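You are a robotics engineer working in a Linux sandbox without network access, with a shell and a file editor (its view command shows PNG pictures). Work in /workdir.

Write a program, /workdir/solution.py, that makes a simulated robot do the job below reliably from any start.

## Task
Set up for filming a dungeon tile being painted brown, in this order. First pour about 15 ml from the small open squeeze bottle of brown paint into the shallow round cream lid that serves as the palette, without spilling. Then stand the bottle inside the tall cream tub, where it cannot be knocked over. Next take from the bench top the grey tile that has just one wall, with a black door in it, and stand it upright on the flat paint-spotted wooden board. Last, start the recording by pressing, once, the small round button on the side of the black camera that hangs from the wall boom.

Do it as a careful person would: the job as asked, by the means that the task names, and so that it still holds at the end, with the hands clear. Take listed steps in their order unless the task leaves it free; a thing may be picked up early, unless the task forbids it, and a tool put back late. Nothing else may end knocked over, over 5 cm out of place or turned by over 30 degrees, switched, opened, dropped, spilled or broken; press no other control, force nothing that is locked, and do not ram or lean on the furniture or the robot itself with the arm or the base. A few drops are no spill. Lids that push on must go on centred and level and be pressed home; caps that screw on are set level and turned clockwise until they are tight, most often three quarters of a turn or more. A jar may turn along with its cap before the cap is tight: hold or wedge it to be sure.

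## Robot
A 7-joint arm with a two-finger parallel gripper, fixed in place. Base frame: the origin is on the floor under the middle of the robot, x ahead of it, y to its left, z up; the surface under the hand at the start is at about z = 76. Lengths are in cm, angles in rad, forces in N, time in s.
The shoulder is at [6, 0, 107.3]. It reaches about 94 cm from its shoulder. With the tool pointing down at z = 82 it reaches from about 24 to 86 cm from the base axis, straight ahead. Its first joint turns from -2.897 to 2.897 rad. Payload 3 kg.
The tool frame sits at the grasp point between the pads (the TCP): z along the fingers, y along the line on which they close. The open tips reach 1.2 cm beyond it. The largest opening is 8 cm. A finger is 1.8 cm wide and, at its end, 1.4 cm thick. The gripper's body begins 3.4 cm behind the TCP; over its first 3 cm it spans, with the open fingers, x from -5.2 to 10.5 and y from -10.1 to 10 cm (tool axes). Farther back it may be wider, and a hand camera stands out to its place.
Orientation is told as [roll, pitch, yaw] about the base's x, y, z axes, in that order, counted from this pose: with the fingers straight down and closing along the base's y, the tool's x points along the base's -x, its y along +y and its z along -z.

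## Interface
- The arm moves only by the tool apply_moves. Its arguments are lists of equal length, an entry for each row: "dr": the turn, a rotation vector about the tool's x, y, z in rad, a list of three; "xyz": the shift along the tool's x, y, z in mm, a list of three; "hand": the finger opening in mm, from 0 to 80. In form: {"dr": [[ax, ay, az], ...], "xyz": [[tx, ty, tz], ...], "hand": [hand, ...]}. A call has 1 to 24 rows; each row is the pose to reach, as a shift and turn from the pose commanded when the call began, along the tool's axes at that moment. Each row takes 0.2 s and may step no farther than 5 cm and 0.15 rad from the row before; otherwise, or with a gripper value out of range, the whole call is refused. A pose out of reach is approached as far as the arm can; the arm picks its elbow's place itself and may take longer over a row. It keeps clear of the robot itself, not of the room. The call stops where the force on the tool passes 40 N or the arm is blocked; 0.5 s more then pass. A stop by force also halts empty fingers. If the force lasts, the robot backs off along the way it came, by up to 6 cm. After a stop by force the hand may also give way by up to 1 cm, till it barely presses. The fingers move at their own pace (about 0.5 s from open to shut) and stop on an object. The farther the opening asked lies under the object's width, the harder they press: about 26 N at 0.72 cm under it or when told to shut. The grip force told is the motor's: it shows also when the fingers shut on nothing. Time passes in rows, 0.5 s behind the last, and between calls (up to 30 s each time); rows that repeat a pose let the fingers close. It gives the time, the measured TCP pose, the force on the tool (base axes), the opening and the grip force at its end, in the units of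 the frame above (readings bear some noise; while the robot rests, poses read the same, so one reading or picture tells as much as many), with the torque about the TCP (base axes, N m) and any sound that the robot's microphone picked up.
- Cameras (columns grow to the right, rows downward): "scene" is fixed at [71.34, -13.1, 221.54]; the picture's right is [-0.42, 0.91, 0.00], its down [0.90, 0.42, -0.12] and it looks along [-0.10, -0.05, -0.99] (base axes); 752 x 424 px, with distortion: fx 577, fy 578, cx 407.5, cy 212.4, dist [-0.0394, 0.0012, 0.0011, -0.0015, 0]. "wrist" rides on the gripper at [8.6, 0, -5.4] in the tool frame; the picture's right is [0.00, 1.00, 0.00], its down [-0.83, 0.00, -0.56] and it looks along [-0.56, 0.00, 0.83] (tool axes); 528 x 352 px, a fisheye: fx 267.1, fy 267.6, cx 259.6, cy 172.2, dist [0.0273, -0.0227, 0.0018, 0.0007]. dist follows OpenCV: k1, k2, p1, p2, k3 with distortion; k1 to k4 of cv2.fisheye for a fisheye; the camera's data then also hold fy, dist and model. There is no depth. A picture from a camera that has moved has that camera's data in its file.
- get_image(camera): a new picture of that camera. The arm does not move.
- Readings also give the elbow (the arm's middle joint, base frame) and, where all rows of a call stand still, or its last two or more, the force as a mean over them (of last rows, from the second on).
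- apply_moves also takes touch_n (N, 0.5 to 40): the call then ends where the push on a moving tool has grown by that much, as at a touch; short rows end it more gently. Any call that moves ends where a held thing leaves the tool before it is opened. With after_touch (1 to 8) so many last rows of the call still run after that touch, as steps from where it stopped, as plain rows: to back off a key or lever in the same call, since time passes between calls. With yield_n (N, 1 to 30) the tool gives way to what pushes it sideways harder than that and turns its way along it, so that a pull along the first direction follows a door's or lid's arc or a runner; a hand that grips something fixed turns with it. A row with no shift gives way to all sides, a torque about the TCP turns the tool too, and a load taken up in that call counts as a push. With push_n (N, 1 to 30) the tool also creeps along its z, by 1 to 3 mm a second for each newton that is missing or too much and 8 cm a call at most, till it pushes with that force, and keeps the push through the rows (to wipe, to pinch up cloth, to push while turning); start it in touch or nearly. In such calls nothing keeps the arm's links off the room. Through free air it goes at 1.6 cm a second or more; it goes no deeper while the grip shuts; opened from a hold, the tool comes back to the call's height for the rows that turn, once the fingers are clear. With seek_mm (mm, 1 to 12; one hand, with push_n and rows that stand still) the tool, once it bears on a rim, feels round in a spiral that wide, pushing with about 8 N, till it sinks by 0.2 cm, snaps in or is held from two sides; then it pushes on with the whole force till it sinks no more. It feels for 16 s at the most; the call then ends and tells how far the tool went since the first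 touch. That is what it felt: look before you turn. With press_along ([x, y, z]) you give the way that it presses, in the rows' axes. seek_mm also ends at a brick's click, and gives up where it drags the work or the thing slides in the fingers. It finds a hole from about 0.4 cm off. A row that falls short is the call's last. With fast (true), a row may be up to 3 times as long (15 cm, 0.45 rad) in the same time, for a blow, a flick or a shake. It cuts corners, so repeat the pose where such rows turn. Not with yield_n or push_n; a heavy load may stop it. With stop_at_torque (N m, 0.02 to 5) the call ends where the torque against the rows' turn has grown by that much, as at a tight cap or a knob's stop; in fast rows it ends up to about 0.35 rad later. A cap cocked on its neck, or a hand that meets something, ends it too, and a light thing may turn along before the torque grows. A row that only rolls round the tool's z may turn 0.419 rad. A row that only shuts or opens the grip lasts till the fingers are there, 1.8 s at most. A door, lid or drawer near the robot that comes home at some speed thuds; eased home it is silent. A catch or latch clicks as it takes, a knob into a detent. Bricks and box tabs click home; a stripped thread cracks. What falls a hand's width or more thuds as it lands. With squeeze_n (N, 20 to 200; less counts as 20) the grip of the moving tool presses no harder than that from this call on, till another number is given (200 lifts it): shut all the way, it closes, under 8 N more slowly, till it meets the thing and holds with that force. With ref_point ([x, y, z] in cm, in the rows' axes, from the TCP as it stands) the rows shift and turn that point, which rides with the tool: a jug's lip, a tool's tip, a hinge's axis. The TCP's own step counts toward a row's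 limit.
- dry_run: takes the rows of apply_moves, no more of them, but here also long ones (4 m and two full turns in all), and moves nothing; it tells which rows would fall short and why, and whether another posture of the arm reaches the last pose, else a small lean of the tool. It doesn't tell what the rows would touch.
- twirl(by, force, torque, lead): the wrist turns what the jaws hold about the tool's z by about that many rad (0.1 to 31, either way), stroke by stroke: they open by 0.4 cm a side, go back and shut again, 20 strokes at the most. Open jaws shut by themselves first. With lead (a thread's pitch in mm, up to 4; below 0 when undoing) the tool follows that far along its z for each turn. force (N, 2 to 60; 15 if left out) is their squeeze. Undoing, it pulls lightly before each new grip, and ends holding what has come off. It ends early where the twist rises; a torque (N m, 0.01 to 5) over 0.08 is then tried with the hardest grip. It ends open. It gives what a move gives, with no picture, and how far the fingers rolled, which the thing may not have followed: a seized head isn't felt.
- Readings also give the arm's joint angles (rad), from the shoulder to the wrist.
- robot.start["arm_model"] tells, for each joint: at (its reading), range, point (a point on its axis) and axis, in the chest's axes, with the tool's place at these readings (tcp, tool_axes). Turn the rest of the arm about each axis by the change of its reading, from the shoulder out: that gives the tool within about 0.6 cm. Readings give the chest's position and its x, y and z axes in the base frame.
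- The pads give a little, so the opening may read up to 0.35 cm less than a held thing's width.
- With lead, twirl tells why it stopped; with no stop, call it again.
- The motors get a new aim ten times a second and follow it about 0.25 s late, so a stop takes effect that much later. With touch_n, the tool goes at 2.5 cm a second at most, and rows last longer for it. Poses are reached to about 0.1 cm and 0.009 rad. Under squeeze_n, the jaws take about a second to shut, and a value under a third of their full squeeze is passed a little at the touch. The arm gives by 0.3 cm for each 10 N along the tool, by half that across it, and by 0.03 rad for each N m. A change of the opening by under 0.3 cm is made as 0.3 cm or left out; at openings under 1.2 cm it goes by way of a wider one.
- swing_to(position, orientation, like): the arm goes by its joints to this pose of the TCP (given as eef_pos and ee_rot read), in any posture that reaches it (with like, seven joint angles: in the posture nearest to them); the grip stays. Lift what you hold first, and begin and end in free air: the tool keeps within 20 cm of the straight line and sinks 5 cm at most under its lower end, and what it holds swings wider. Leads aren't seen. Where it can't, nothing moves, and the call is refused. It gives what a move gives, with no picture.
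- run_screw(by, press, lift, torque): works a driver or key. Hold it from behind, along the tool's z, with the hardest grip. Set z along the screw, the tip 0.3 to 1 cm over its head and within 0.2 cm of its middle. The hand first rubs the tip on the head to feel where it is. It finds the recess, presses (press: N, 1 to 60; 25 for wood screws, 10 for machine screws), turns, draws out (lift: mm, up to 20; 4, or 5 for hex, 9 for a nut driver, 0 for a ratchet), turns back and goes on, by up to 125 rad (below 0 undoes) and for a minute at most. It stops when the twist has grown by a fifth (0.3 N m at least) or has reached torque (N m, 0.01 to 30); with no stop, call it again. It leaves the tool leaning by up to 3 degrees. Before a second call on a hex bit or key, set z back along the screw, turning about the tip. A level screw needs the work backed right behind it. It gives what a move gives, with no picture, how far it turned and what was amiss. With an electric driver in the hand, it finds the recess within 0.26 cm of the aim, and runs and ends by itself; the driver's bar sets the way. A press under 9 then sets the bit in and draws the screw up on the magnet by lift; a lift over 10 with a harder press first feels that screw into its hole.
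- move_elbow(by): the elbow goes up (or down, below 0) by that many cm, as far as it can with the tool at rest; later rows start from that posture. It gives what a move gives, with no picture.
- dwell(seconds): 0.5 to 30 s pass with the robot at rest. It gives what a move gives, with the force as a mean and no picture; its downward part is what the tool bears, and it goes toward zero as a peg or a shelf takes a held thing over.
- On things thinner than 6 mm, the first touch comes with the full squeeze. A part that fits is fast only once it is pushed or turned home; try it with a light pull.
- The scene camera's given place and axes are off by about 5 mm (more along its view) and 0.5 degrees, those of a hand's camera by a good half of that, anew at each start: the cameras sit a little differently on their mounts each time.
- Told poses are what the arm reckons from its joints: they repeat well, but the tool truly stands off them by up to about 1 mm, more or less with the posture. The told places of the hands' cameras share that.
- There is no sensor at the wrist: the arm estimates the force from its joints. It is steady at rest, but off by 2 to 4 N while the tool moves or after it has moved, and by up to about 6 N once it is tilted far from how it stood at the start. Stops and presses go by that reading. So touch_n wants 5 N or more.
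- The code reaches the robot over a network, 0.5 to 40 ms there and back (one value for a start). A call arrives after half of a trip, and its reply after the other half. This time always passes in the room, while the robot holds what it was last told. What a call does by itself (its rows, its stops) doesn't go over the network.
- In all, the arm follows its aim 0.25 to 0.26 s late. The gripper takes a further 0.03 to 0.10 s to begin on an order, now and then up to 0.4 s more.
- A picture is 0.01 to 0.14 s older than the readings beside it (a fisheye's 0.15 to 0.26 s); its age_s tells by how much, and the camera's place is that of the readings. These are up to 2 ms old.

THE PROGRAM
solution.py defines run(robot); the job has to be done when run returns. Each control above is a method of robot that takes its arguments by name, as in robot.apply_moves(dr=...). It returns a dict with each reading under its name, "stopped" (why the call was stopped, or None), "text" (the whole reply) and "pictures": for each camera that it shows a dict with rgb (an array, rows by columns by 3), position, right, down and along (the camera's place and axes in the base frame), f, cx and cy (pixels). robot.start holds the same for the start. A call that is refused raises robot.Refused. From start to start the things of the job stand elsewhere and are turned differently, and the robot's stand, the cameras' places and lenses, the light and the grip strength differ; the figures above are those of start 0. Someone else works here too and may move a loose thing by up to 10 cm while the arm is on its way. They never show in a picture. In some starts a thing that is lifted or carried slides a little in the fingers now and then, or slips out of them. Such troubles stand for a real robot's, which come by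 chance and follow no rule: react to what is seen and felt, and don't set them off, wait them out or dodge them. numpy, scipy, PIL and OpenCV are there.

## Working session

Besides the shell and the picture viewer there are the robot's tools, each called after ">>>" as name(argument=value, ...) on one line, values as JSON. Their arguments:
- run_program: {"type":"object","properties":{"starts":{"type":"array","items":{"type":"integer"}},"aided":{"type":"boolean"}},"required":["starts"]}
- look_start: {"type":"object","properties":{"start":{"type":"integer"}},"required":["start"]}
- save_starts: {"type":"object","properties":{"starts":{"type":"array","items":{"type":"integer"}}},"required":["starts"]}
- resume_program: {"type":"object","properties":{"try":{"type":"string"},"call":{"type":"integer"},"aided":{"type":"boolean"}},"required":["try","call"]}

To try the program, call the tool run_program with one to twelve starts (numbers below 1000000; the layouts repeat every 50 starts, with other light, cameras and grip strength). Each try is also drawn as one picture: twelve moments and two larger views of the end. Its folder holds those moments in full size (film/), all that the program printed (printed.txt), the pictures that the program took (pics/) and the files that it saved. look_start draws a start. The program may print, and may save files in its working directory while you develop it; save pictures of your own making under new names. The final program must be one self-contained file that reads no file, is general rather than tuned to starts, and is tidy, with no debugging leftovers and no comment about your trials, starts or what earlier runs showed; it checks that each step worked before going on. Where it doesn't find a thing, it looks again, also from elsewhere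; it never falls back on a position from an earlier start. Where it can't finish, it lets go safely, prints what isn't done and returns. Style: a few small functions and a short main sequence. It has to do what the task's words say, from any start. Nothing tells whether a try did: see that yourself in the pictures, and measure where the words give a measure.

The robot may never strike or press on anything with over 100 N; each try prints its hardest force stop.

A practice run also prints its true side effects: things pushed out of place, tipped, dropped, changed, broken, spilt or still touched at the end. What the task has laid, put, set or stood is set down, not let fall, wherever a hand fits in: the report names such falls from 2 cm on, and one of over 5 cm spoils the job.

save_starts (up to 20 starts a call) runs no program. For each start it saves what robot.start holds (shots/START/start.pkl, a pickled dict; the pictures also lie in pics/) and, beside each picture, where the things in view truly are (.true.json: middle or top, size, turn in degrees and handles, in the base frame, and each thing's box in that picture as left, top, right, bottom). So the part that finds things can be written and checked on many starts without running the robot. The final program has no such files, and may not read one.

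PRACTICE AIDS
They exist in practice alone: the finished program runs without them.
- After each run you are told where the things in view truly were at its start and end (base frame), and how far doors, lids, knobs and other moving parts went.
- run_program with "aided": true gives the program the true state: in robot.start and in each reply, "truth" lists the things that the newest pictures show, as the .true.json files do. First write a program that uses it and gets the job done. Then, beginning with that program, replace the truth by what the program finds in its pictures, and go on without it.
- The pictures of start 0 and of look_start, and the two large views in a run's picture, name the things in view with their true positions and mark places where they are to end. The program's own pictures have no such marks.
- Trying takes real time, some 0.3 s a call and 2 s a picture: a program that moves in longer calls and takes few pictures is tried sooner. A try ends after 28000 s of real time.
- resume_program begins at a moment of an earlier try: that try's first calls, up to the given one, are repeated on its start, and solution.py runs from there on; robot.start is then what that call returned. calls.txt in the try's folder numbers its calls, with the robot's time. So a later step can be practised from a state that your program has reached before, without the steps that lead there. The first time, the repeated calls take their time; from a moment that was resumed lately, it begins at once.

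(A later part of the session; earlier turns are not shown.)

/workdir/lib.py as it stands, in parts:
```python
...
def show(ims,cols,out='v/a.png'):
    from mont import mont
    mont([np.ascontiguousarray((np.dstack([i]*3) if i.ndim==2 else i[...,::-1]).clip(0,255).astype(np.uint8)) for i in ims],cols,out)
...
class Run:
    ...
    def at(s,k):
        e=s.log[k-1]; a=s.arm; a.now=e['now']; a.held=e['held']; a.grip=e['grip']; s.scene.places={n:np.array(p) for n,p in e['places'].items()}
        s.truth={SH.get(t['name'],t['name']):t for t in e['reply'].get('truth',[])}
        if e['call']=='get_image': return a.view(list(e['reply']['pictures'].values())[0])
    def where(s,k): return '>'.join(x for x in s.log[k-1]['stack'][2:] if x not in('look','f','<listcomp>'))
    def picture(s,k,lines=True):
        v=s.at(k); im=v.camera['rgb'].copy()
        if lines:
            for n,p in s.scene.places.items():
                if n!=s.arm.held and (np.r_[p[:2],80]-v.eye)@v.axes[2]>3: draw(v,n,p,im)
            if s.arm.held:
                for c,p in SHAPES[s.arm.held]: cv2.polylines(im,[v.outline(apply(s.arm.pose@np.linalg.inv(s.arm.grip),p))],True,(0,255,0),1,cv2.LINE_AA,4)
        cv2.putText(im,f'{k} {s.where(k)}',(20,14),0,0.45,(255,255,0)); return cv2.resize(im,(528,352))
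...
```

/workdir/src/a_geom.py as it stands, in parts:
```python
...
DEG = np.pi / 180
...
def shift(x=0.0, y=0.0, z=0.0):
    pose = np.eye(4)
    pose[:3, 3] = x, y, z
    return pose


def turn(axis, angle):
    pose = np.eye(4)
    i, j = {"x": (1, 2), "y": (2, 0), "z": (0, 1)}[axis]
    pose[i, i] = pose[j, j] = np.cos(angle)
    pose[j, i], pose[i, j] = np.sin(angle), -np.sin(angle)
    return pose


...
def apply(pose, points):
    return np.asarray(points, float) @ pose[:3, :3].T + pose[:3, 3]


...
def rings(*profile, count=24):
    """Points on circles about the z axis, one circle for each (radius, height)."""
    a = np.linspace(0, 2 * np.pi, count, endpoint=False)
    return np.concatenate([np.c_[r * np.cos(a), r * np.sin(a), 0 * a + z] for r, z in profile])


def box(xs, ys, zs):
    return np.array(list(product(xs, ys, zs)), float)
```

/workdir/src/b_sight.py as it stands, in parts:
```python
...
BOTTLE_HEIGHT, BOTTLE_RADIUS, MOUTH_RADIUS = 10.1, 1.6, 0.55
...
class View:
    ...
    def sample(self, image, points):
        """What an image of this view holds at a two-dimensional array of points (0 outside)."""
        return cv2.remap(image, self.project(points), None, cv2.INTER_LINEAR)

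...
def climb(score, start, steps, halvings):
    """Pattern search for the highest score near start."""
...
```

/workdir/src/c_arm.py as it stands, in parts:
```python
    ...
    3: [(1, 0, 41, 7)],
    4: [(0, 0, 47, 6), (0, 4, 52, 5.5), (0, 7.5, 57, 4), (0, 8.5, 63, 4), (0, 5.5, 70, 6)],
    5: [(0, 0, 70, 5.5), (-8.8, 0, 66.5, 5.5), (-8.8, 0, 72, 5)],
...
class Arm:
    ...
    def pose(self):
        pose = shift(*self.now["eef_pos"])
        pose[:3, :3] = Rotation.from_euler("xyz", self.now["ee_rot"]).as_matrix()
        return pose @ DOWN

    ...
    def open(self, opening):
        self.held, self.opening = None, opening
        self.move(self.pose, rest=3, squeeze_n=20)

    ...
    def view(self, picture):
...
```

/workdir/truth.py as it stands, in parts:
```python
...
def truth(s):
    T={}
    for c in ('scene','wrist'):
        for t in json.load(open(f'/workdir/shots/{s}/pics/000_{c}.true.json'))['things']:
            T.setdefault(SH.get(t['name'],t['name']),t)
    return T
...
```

View /workdir/runs/033_start2/film.png

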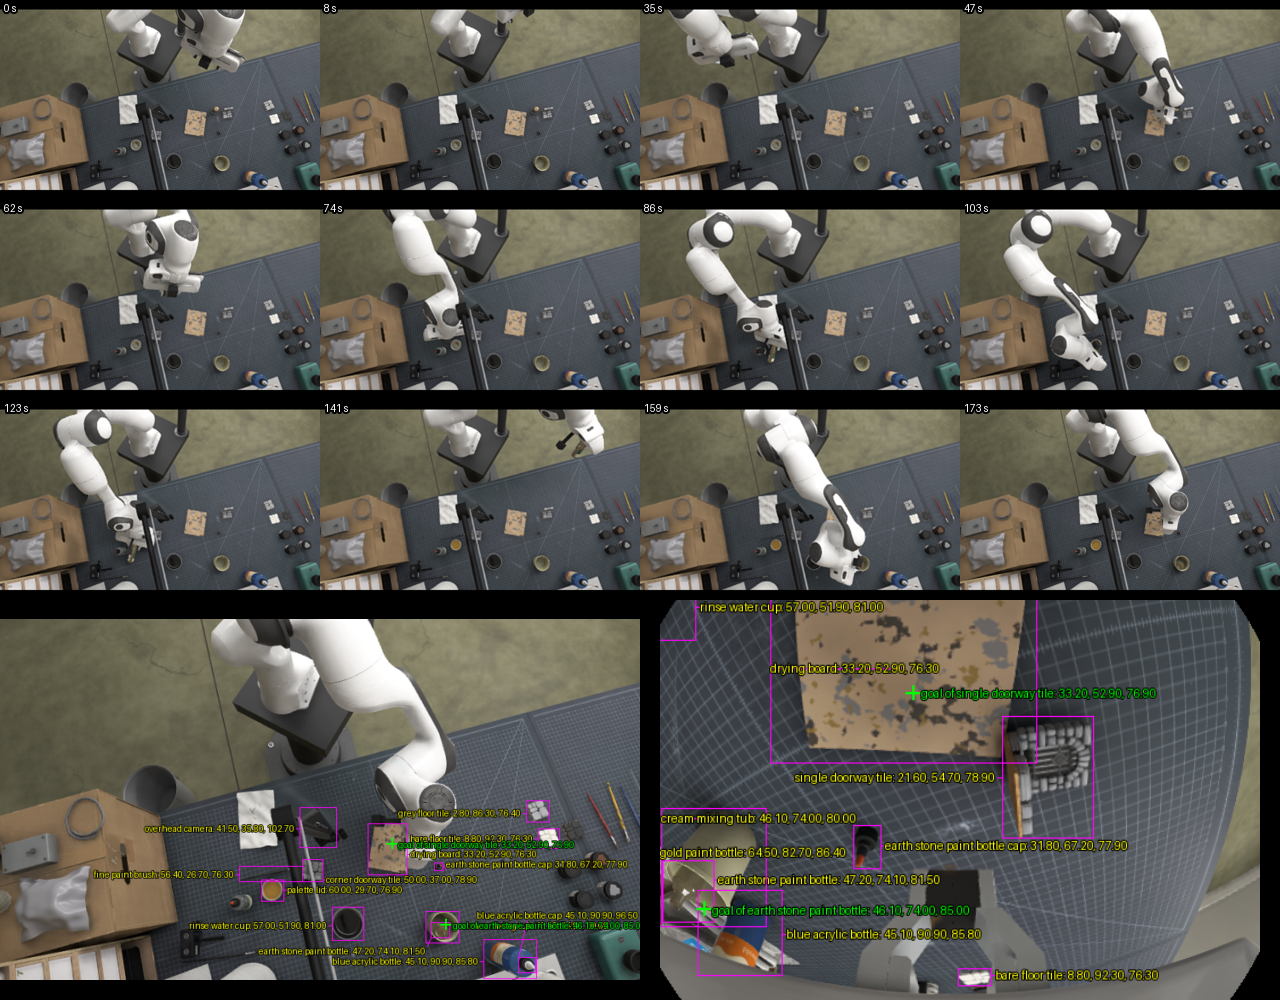

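```bash
cd /workdir && export OMP_NUM_THREADS=1 OPENBLAS_NUM_THREADS=1 && sed -i 's/(0, 8.5, 63, 4), (0, 5.5, 70, 6)\]/(0, 8.7, 63, 4.3), (0, 7.5, 70, 6)]/' src/c_arm.py && cat > t24.py <<'E'
from lib import *
np.set_printoptions(precision=2,suppress=True,linewidth=200)
NEAR_SIDE = np.array([rings((BOTTLE_RADIUS, z), count=120)[39:82] for z in np.arange(0.2, 6, 0.07)])
def markings(view, bottle):
    edges = np.array(np.gradient(view.sample(view.colour, apply(bottle, NEAR_SIDE)), axis=(0, 1)))
    edges /= np.sqrt((edges ** 2).sum((0, 3), keepdims=True) + EPS ** 2)
    return edges.ravel() / np.linalg.norm(edges)
EPS=float(sys.argv[2]) if len(sys.argv)>2 else 0.05
def prep(v): v.colour=np.dstack([v.light,v.tint[...,1],v.tint[...,2]]); return v
def track(arm,view,ref,G):
    def grip(x,z,a): return shift(x,0,z)@G@turn('y',a)
    def score(s): return markings(view,arm.pose@np.linalg.inv(grip(*s)))@ref
    starts=box([0],np.arange(-0.6,1.5,0.15),np.arange(-30,31,2)*DEG)
    return climb(score,max(starts,key=score),(0.1,0.1,0.02),4)
for f in sys.argv[1].split(','):
    r=Run(f); ks=[k for k in r.pics if r.log[k-1]['held']=='bottle' and r.log[k-1]['reply']['pictures'].get('wrist') is not None]
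    v=prep(r.at(ks[0])); G=r.arm.grip; ref=markings(v,r.arm.pose@np.linalg.inv(G)); rows=[]
    for k in ks:
        v=prep(r.at(k)); t=time.time(); s,q=track(r.arm,v,ref,G); P=r.arm.pose@np.linalg.inv(G); T=r.truth.get('bottle',{})
        P2=r.arm.pose@np.linalg.inv(shift(s[0],0,s[1])@G@turn('y',s[2]))
        d=r.arm.pose[:3,:3].T@(np.array(T.get('centre',[0,0,0]))-apply(P2,(0,0,5.05)))
        rows.append([k,*s[:2],s[2]/DEG,q,np.degrees(np.arccos(min(1,P2[2,2]))),T.get('tilt',0)-np.degrees(np.arccos(min(1,P2[2,2]))),d[0],d[2]])
    rows=np.array(rows)
    if len(sys.argv)>3: print(f); print(rows)
    else: print(f,'x',rows[:,1].std().round(2),'z',rows[:,2].std().round(2),'angle',rows[:,3],'q',rows[:,4].min().round(2),round(time.time()-t,2))
E
python t24.py 033_start1,033_start2,033_start9,033_start10,033_start12,032_start4,032_start5,032_start6,032_start7,028_start24; python t24.py 033_start8,033_start11 0.05 v
```

```text
033_start1 x 0.11 z 0.05 angle [ 0.    0.    0.72 -0.43 -0.14  0.72 -0.43  1.71 -1.29] q 0.46 0.5
033_start2 x 0.27 z 0.26 angle [0.   0.   0.86 1.86 2.   1.43 1.71 2.55 8.71] q 0.22 0.54
033_start9 x 0.1 z 0.07 angle [ 0.    1.86  1.29 -1.15 -1.15  1.29 -0.29  0.57  0.86] q 0.42 0.47
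033_start10 x 0.07 z 0.0 angle [ 0.   -0.14  0.57  0.43  0.    1.    0.43  0.71  0.42] q 0.51 0.46
033_start12 x 0.07 z 0.04 angle [ 0.   -0.14 -0.57  1.15  1.28  0.    1.    1.86  0.29  0.   -0.43  0.14] q 0.43 0.42
032_start4 x 0.11 z 0.06 angle [ 0.    0.29  0.57 -0.15 -0.15  2.72  0.85  2.57  2.72] q 0.25 0.44
032_start5 x 0.17 z 0.1 angle [ 0.   -0.14 -0.14  0.86  1.29 -1.15  1.72  0.85 -0.01] q 0.27 0.39
032_start6 x 0.13 z 0.07 angle [ 0.   -1.    2.01 -0.58  1.72  1.58  1.43  1.29  1.15  2.01  0.42  2.72] q 0.38 0.49
032_start7 x 0.06 z 0.07 angle [ 0.    0.43  0.71 -0.14  0.    1.86  1.15  0.14  0.14] q 0.37 0.44
028_start24 x 0.11 z 0.05 angle [ 0.    0.29  0.    0.29  0.29  0.29  0.86  1.43 -1.44  0.57  0.14 -0.29] q 0.24 0.46
033_start8
[[ 34.     0.     0.     0.     1.    41.32  -0.32  -0.13   0.17]
 [ 35.    -0.04  -0.01  -0.72   0.87  41.94  -0.94  -0.16   0.14]
 [ 47.    -0.16   0.3    0.42   0.32  51.55  -0.55  -0.21  -0.23]
 [ 57.    -0.01   0.09   3.58   0.24  38.42   1.58  -0.18   0.02]
 [ 58.    -0.12   0.1    2.43   0.27  39.39   0.61  -0.16  -0.03]
 [ 64.     0.24   0.15   2.58   0.32  49.94   1.06  -0.28   0.1 ]
 [ 73.    -0.35   0.35   8.71   0.29  34.23  -0.23  -0.03  -0.37]
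 [ 74.    -0.4    0.36   8.28   0.31  34.57  -0.57  -0.02  -0.4 ]
 [ 78.     0.05   0.3    8.29   0.24  45.41  -0.41  -0.23  -0.15]
 [ 86.    -0.23   0.33   9.42   0.24  33.37  -0.37  -0.11  -0.28]
 [ 87.    -0.23   0.33   9.14   0.23  33.6   -0.6   -0.13  -0.27]
 [ 94.    -0.04   0.15   8.43   0.38  43.47  -0.47  -0.05   0.04]
 [103.    -0.06   0.15  16.     0.42  28.71  -0.71  -0.09  -0.14]
 [104.    -0.09   0.14  15.99   0.41  28.71  -0.71  -0.06  -0.15]
 [107.    -0.05   0.3   18.     0.27  35.16  -1.16  -0.05  -0.17]
 [114.     0.03   0.15  19.28   0.39  26.37  -0.37  -0.08  -0.07]
 [115.     0.06   0.15  19.72   0.4   26.08  -0.08  -0.1   -0.06]
 [119.     0.14   0.3   20.86   0.29  32.41  -0.41  -0.07  -0.07]
 [128.     0.09   0.25  23.43   0.38  23.76   0.24  -0.08  -0.08]
 [129.     0.03   0.26  23.     0.37  24.01  -0.01  -0.04  -0.11]
 [132.     0.06   0.3   22.14   0.3   31.32  -1.32  -0.03  -0.13]
 [139.     0.09   0.43  25.71   0.36  22.76  -0.76  -0.07  -0.14]
 [140.     0.18   0.29  25.86   0.37  22.69  -0.69  -0.1    0.02]
 [144.    -0.01   0.73  26.     0.3   27.92  -1.92   0.08  -0.36]]
033_start11
[[ 28.     0.     0.     0.     1.    31.4   -0.4    0.04  -0.01]
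 [ 29.     0.01   0.     0.14   0.94  31.28   0.72   0.03  -0.01]
 [ 35.     0.06  -0.15   3.     0.52  48.99   2.01   0.12   0.23]
 [ 44.     0.13   0.     2.57   0.61  29.33   0.67   0.     0.19]
 [ 45.    -0.04   0.     1.43   0.61  30.28  -0.28   0.05  -0.  ]
 [ 49.     0.1   -0.15   3.43   0.43  48.76   2.24   0.08   0.29]
 [ 58.    -0.21   0.15   3.14   0.54  28.75  -0.75  -0.     0.01]
 [ 59.    -0.2    0.15   3.42   0.54  28.52  -0.52   0.     0.01]
 [ 66.    -0.18   0.15  14.14   0.49  38.67  -0.67   0.12   0.05]
 [ 74.    -0.08   0.3   14.14   0.44  20.9   -0.9    0.02  -0.01]
 [ 75.    -0.04   0.3   14.42   0.45  20.72  -0.72  -0.     0.  ]
 [ 78.     0.1    0.15  19.43   0.45  33.76   0.24   0.04   0.27]
 [ 87.     0.05   0.3   18.29   0.43  18.31  -0.31  -0.07   0.12]
 [ 88.     0.05   0.3   18.14   0.44  18.38  -0.38  -0.07   0.12]
 [ 93.     0.04   0.45  21.29   0.39  31.98   0.02   0.1    0.23]
 [103.     0.06   0.75  23.72   0.43  16.58   0.42  -0.     0.04]
 [104.     0.05   0.78  23.43   0.43  16.64   0.36  -0.02   0.02]
 [109.    -0.05   0.6   19.71   0.34  33.77   3.23   0.21   0.04]
 [117.    -0.06   0.75  16.57   0.45  19.4   -1.4    0.02  -0.07]
 [119.     0.03   0.91  22.29   0.45  24.36  -1.36   0.03  -0.04]
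 [124.     0.     0.9   22.14   0.42  17.18  -2.18   0.06  -0.04]
 [125.    -0.04   0.91  22.     0.42  17.22  -2.22   0.12   0.03]
 [130.     0.     0.6   23.43   0.11  34.72 -13.72  -0.05  -0.08]
 [140.     0.04   0.28  33.15   0.42  17.18   2.82   0.37  -0.44]
 [143.     0.1    0.25  33.58   0.43  19.87   2.13   0.28  -0.36]
 [147.     0.     0.25  32.86   0.43  17.11   2.89   0.37  -0.4 ]
 [148.    -0.08   0.3   32.29   0.43  16.94   3.06   0.4   -0.46]
 [152.    -0.03  -0.15  17.14   0.35  38.58  -2.58   0.29  -0.13]]
```

```bash
cd /workdir && export OMP_NUM_THREADS=1 OPENBLAS_NUM_THREADS=1 && python - <<'E'
from lib import *
SIDE = np.array([rings((BOTTLE_RADIUS, z), count=240)[70:171] for z in np.arange(8, -0.6, -0.04)])
I=[]
for f in '033_start1,033_start2,033_start9,032_start4,032_start5,032_start6,033_start8,033_start12'.split(','):
    r=Run(f); ks=[k for k in r.pics if r.log[k-1]['held']=='bottle' and r.log[k-1]['reply']['pictures'].get('wrist') is not None]
    for k in (ks[0],ks[2],ks[3],ks[-1]):
        v=r.at(k); im=v.sample(v.rgb,apply(r.arm.pose@np.linalg.inv(r.arm.grip),SIDE)); I.append(cv2.resize((im*1.5).clip(0,255),(100,320)))
show(I,16)
E
```

```text
(no output)
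```

View /workdir/v/a.png

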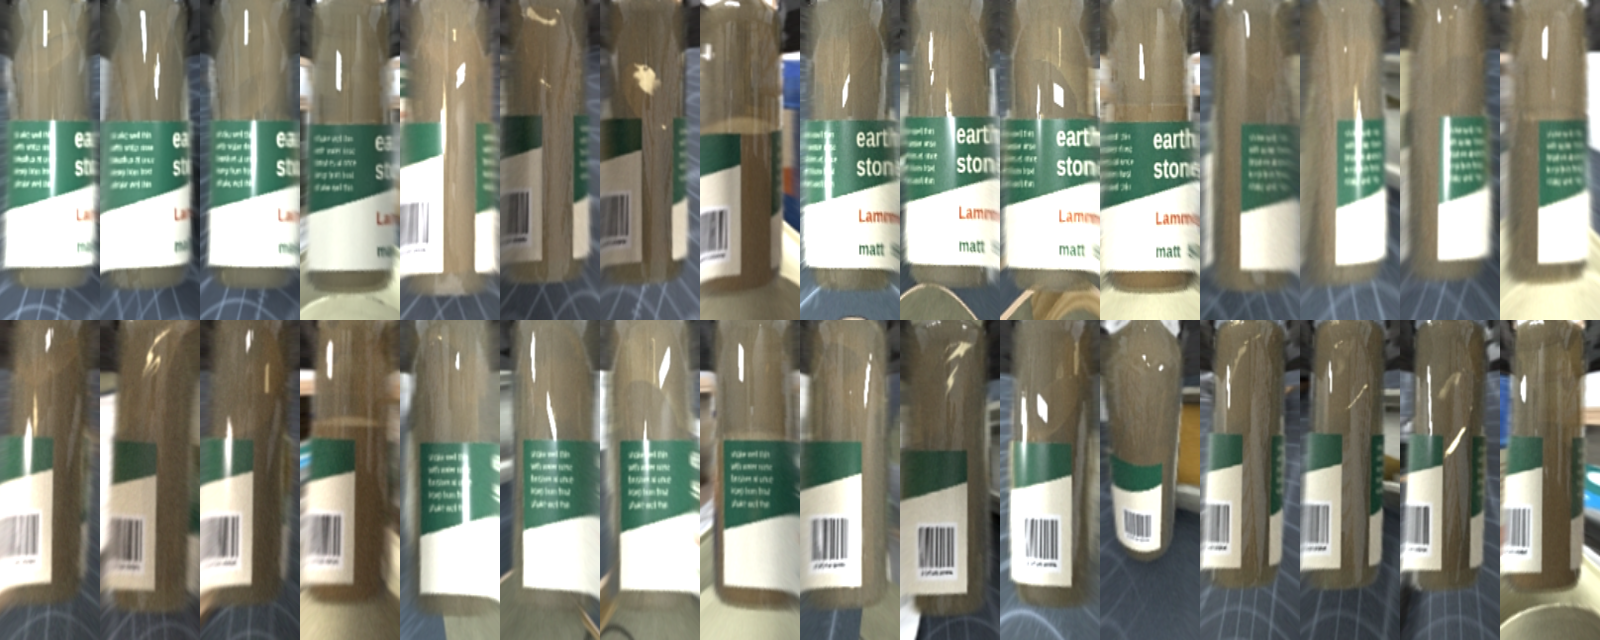

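```bash
cd /workdir && export OMP_NUM_THREADS=1 OPENBLAS_NUM_THREADS=1 && cat > t25.py <<'E'
from lib import *
from scipy.optimize import minimize
np.set_printoptions(precision=2,suppress=True,linewidth=200)
D=[]
for f in '033_start1,033_start2,033_start9,033_start10,033_start12,032_start4,032_start5,032_start6,032_start7,028_start24,033_start8,033_start11'.split(','):
    r=Run(f); ks=[k for k in r.pics if r.log[k-1]['held']=='bottle' and r.log[k-1]['reply']['pictures'].get('wrist') is not None and k<105]
    G=r.log[ks[0]-1]['grip']; L=[]
    for k in ks:
        v=r.at(k); T=r.truth.get('bottle',{})
        if T.get('tilt',0)>10 and abs(r.arm.pose[2,1])<0.55: L.append((v,r.arm.pose,T['tilt']))
    D.append((f,G,L))
def trial(eps,prior,green,half,blur):
    SIDE = np.array([rings((BOTTLE_RADIUS, z), count=120)[60-half:61+half] for z in np.arange(0.1, 5.3, 0.07)])
    def markings(view, bottle):
        edges = np.array(np.gradient(view.sample(view.colour, apply(bottle, SIDE)), axis=(0, 1)))
        edges /= np.sqrt((edges ** 2).sum((0, 3), keepdims=True) + eps ** 2)
        return edges.ravel() / np.linalg.norm(edges)
    res=[];Q=[]
    for f,G,L in D:
        for v,_,_ in L:
            v.colour=np.dstack([v.light,v.tint[...,2]*green])
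            if blur: v.colour=cv2.GaussianBlur(v.colour,(0,0),blur)
        ref=markings(L[0][0],L[0][1]@np.linalg.inv(G)); e=[]
        for v,P,t in L:
            def grip(x,z,a): return shift(x,0,z)@G@turn('y',a)
            def score(s): return markings(v,P@np.linalg.inv(grip(*s)))@ref-prior*s[0]**2
            s0=max(box([0],np.arange(-0.3,1.0,0.15),np.arange(-4,27,2)*DEG),key=score)
            o=minimize(lambda s:-score(s),s0,method='Nelder-Mead',options=dict(initial_simplex=s0+np.r_[np.zeros((1,3)),np.diag([.1,.1,.02])],xatol=2e-3,fatol=1e-4))
            e.append(t-np.degrees(np.arccos((P@np.linalg.inv(grip(*o.x)))[2,2]))); Q.append(-o.fun)
        e=np.array(e); res.append(e-e.mean())
    a=np.concatenate(res); print((eps,prior,green,half,blur),'std',a.std().round(2),'max',abs(a).max().round(2),'q',np.min(Q).round(2),np.array([x.std() for x in res]),flush=True)
for p in eval(sys.argv[1]): trial(*p)
E
(python t25.py "[(0.05,0,1,20,0),(0.2,0,1,20,0),(0.2,0.3,1,20,0),(0.2,1,1,20,0)]" > o1.txt &  python t25.py "[(0.2,0.3,2,20,0),(0.2,0.3,1,24,0),(0.1,0.3,1,20,1),(0.1,1,2,18,0)]" > o2.txt; wait); cat o1.txt o2.txt
```

```text
(0.05, 0, 1, 20, 0) std 1.58 max 6.25 q 0.22 [0.21 1.56 0.39 0.63 0.7  3.39 1.55 2.06 0.64 2.04 1.8  0.91]
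(0.2, 0, 1, 20, 0) std 1.85 max 6.99 q 0.3 [0.11 1.5  0.21 0.54 0.99 3.03 0.99 1.94 1.03 2.1  2.63 2.15]
(0.2, 0.3, 1, 20, 0) std 0.51 max 1.29 q 0.28 [0.04 0.59 0.28 0.43 0.39 0.9  0.3  0.26 0.47 0.7  0.55 0.52]
(0.2, 1, 1, 20, 0) std 0.55 max 1.47 q 0.27 [0.04 0.81 0.31 0.34 0.34 0.88 0.26 0.44 0.44 0.59 0.63 0.64]
(0.2, 0.3, 2, 20, 0) std 0.51 max 1.3 q 0.3 [0.07 0.61 0.29 0.41 0.43 0.91 0.26 0.29 0.42 0.7  0.52 0.52]
(0.2, 0.3, 1, 24, 0) std 0.52 max 1.42 q 0.26 [0.03 0.6  0.23 0.26 0.35 0.95 0.29 0.17 0.4  0.71 0.62 0.58]
(0.1, 0.3, 1, 20, 1) std 0.54 max 1.41 q 0.28 [0.02 0.77 0.25 0.38 0.45 0.93 0.26 0.3  0.49 0.63 0.64 0.53]
(0.1, 1, 2, 18, 0) std 0.56 max 1.47 q 0.26 [0.03 0.82 0.31 0.34 0.37 0.98 0.28 0.5  0.42 0.6  0.56 0.63]
```

```bash
cd /workdir && export OMP_NUM_THREADS=1 OPENBLAS_NUM_THREADS=1 && python - <<'E'
s=open('t25.py').read()
s=s.replace("def trial(eps,prior,green,half,blur):","def trial(eps,prior,green,half,blur,gamma=0):")
s=s.replace("            if blur:","            if gamma: v.colour=np.dstack([(v.rgb[...,1]/255)**gamma,v.tint[...,2]*green])\n            if blur:")
s=s.replace("print((eps,prior,green,half,blur)","print((eps,prior,green,half,blur,gamma)")
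open('t25.py','w').write(s)
E
(python t25.py "[(0.1,0.3,0.5,20,0.7,1),(0.05,0.3,0.5,20,0.7,2.2),(0.2,0.3,0.5,20,0.7,2.2),(0.05,3,0.5,20,0.7,2.2)]" > o1.txt &  python t25.py "[(0.1,0.3,0,20,0.7,1),(0.1,0.3,0,20,0.7,2.2),(0.1,0.1,0.5,20,0.7,2.2),(0.1,0.3,0.5,20,0.7,3)]" > o2.txt; wait); cat o1.txt o2.txt
```

```text
(0.1, 0.3, 0.5, 20, 0.7, 1) std 0.5 max 1.25 q 0.27 [0.04 0.64 0.21 0.35 0.39 0.85 0.4  0.25 0.42 0.69 0.5  0.51]
(0.05, 0.3, 0.5, 20, 0.7, 2.2) std 0.51 max 1.25 q 0.23 [0.07 0.71 0.23 0.27 0.49 0.85 0.38 0.27 0.44 0.7  0.48 0.53]
(0.2, 0.3, 0.5, 20, 0.7, 2.2) std 0.51 max 1.17 q 0.26 [0.07 0.73 0.24 0.32 0.5  0.79 0.42 0.23 0.51 0.67 0.53 0.49]
(0.05, 3, 0.5, 20, 0.7, 2.2) std 0.57 max 1.48 q 0.23 [0.09 0.94 0.37 0.27 0.45 0.87 0.32 0.48 0.55 0.56 0.57 0.65]
(0.1, 0.3, 0, 20, 0.7, 1) std 0.52 max 1.22 q 0.24 [0.05 0.73 0.24 0.38 0.41 0.83 0.42 0.28 0.47 0.71 0.56 0.52]
(0.1, 0.3, 0, 20, 0.7, 2.2) std 0.51 max 1.19 q 0.21 [0.05 0.77 0.22 0.32 0.41 0.79 0.42 0.29 0.44 0.67 0.54 0.52]
(0.1, 0.1, 0.5, 20, 0.7, 2.2) std 0.58 max 2.49 q 0.26 [0.05 0.49 0.21 0.31 0.58 0.83 0.61 0.52 0.62 1.07 0.45 0.47]
(0.1, 0.3, 0.5, 20, 0.7, 3) std 0.51 max 1.33 q 0.26 [0.05 0.87 0.21 0.24 0.49 0.81 0.35 0.27 0.44 0.68 0.47 0.51]
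```

```bash
cd /workdir && export OMP_NUM_THREADS=1 OPENBLAS_NUM_THREADS=1 && python - <<'E'
from lib import *
I=[]
for f in '033_start1,033_start2,033_start9,033_start10,033_start12,033_start8'.split(','):
    r=Run(f); ks=[k for k in r.pics if r.where(k)=='pour' and r.log[k-2]['call']=='swing_to']
    for k in ks[1:2]:
        I.append(r.picture(k))
show(I,3)
E
```

```text
(no output)
```

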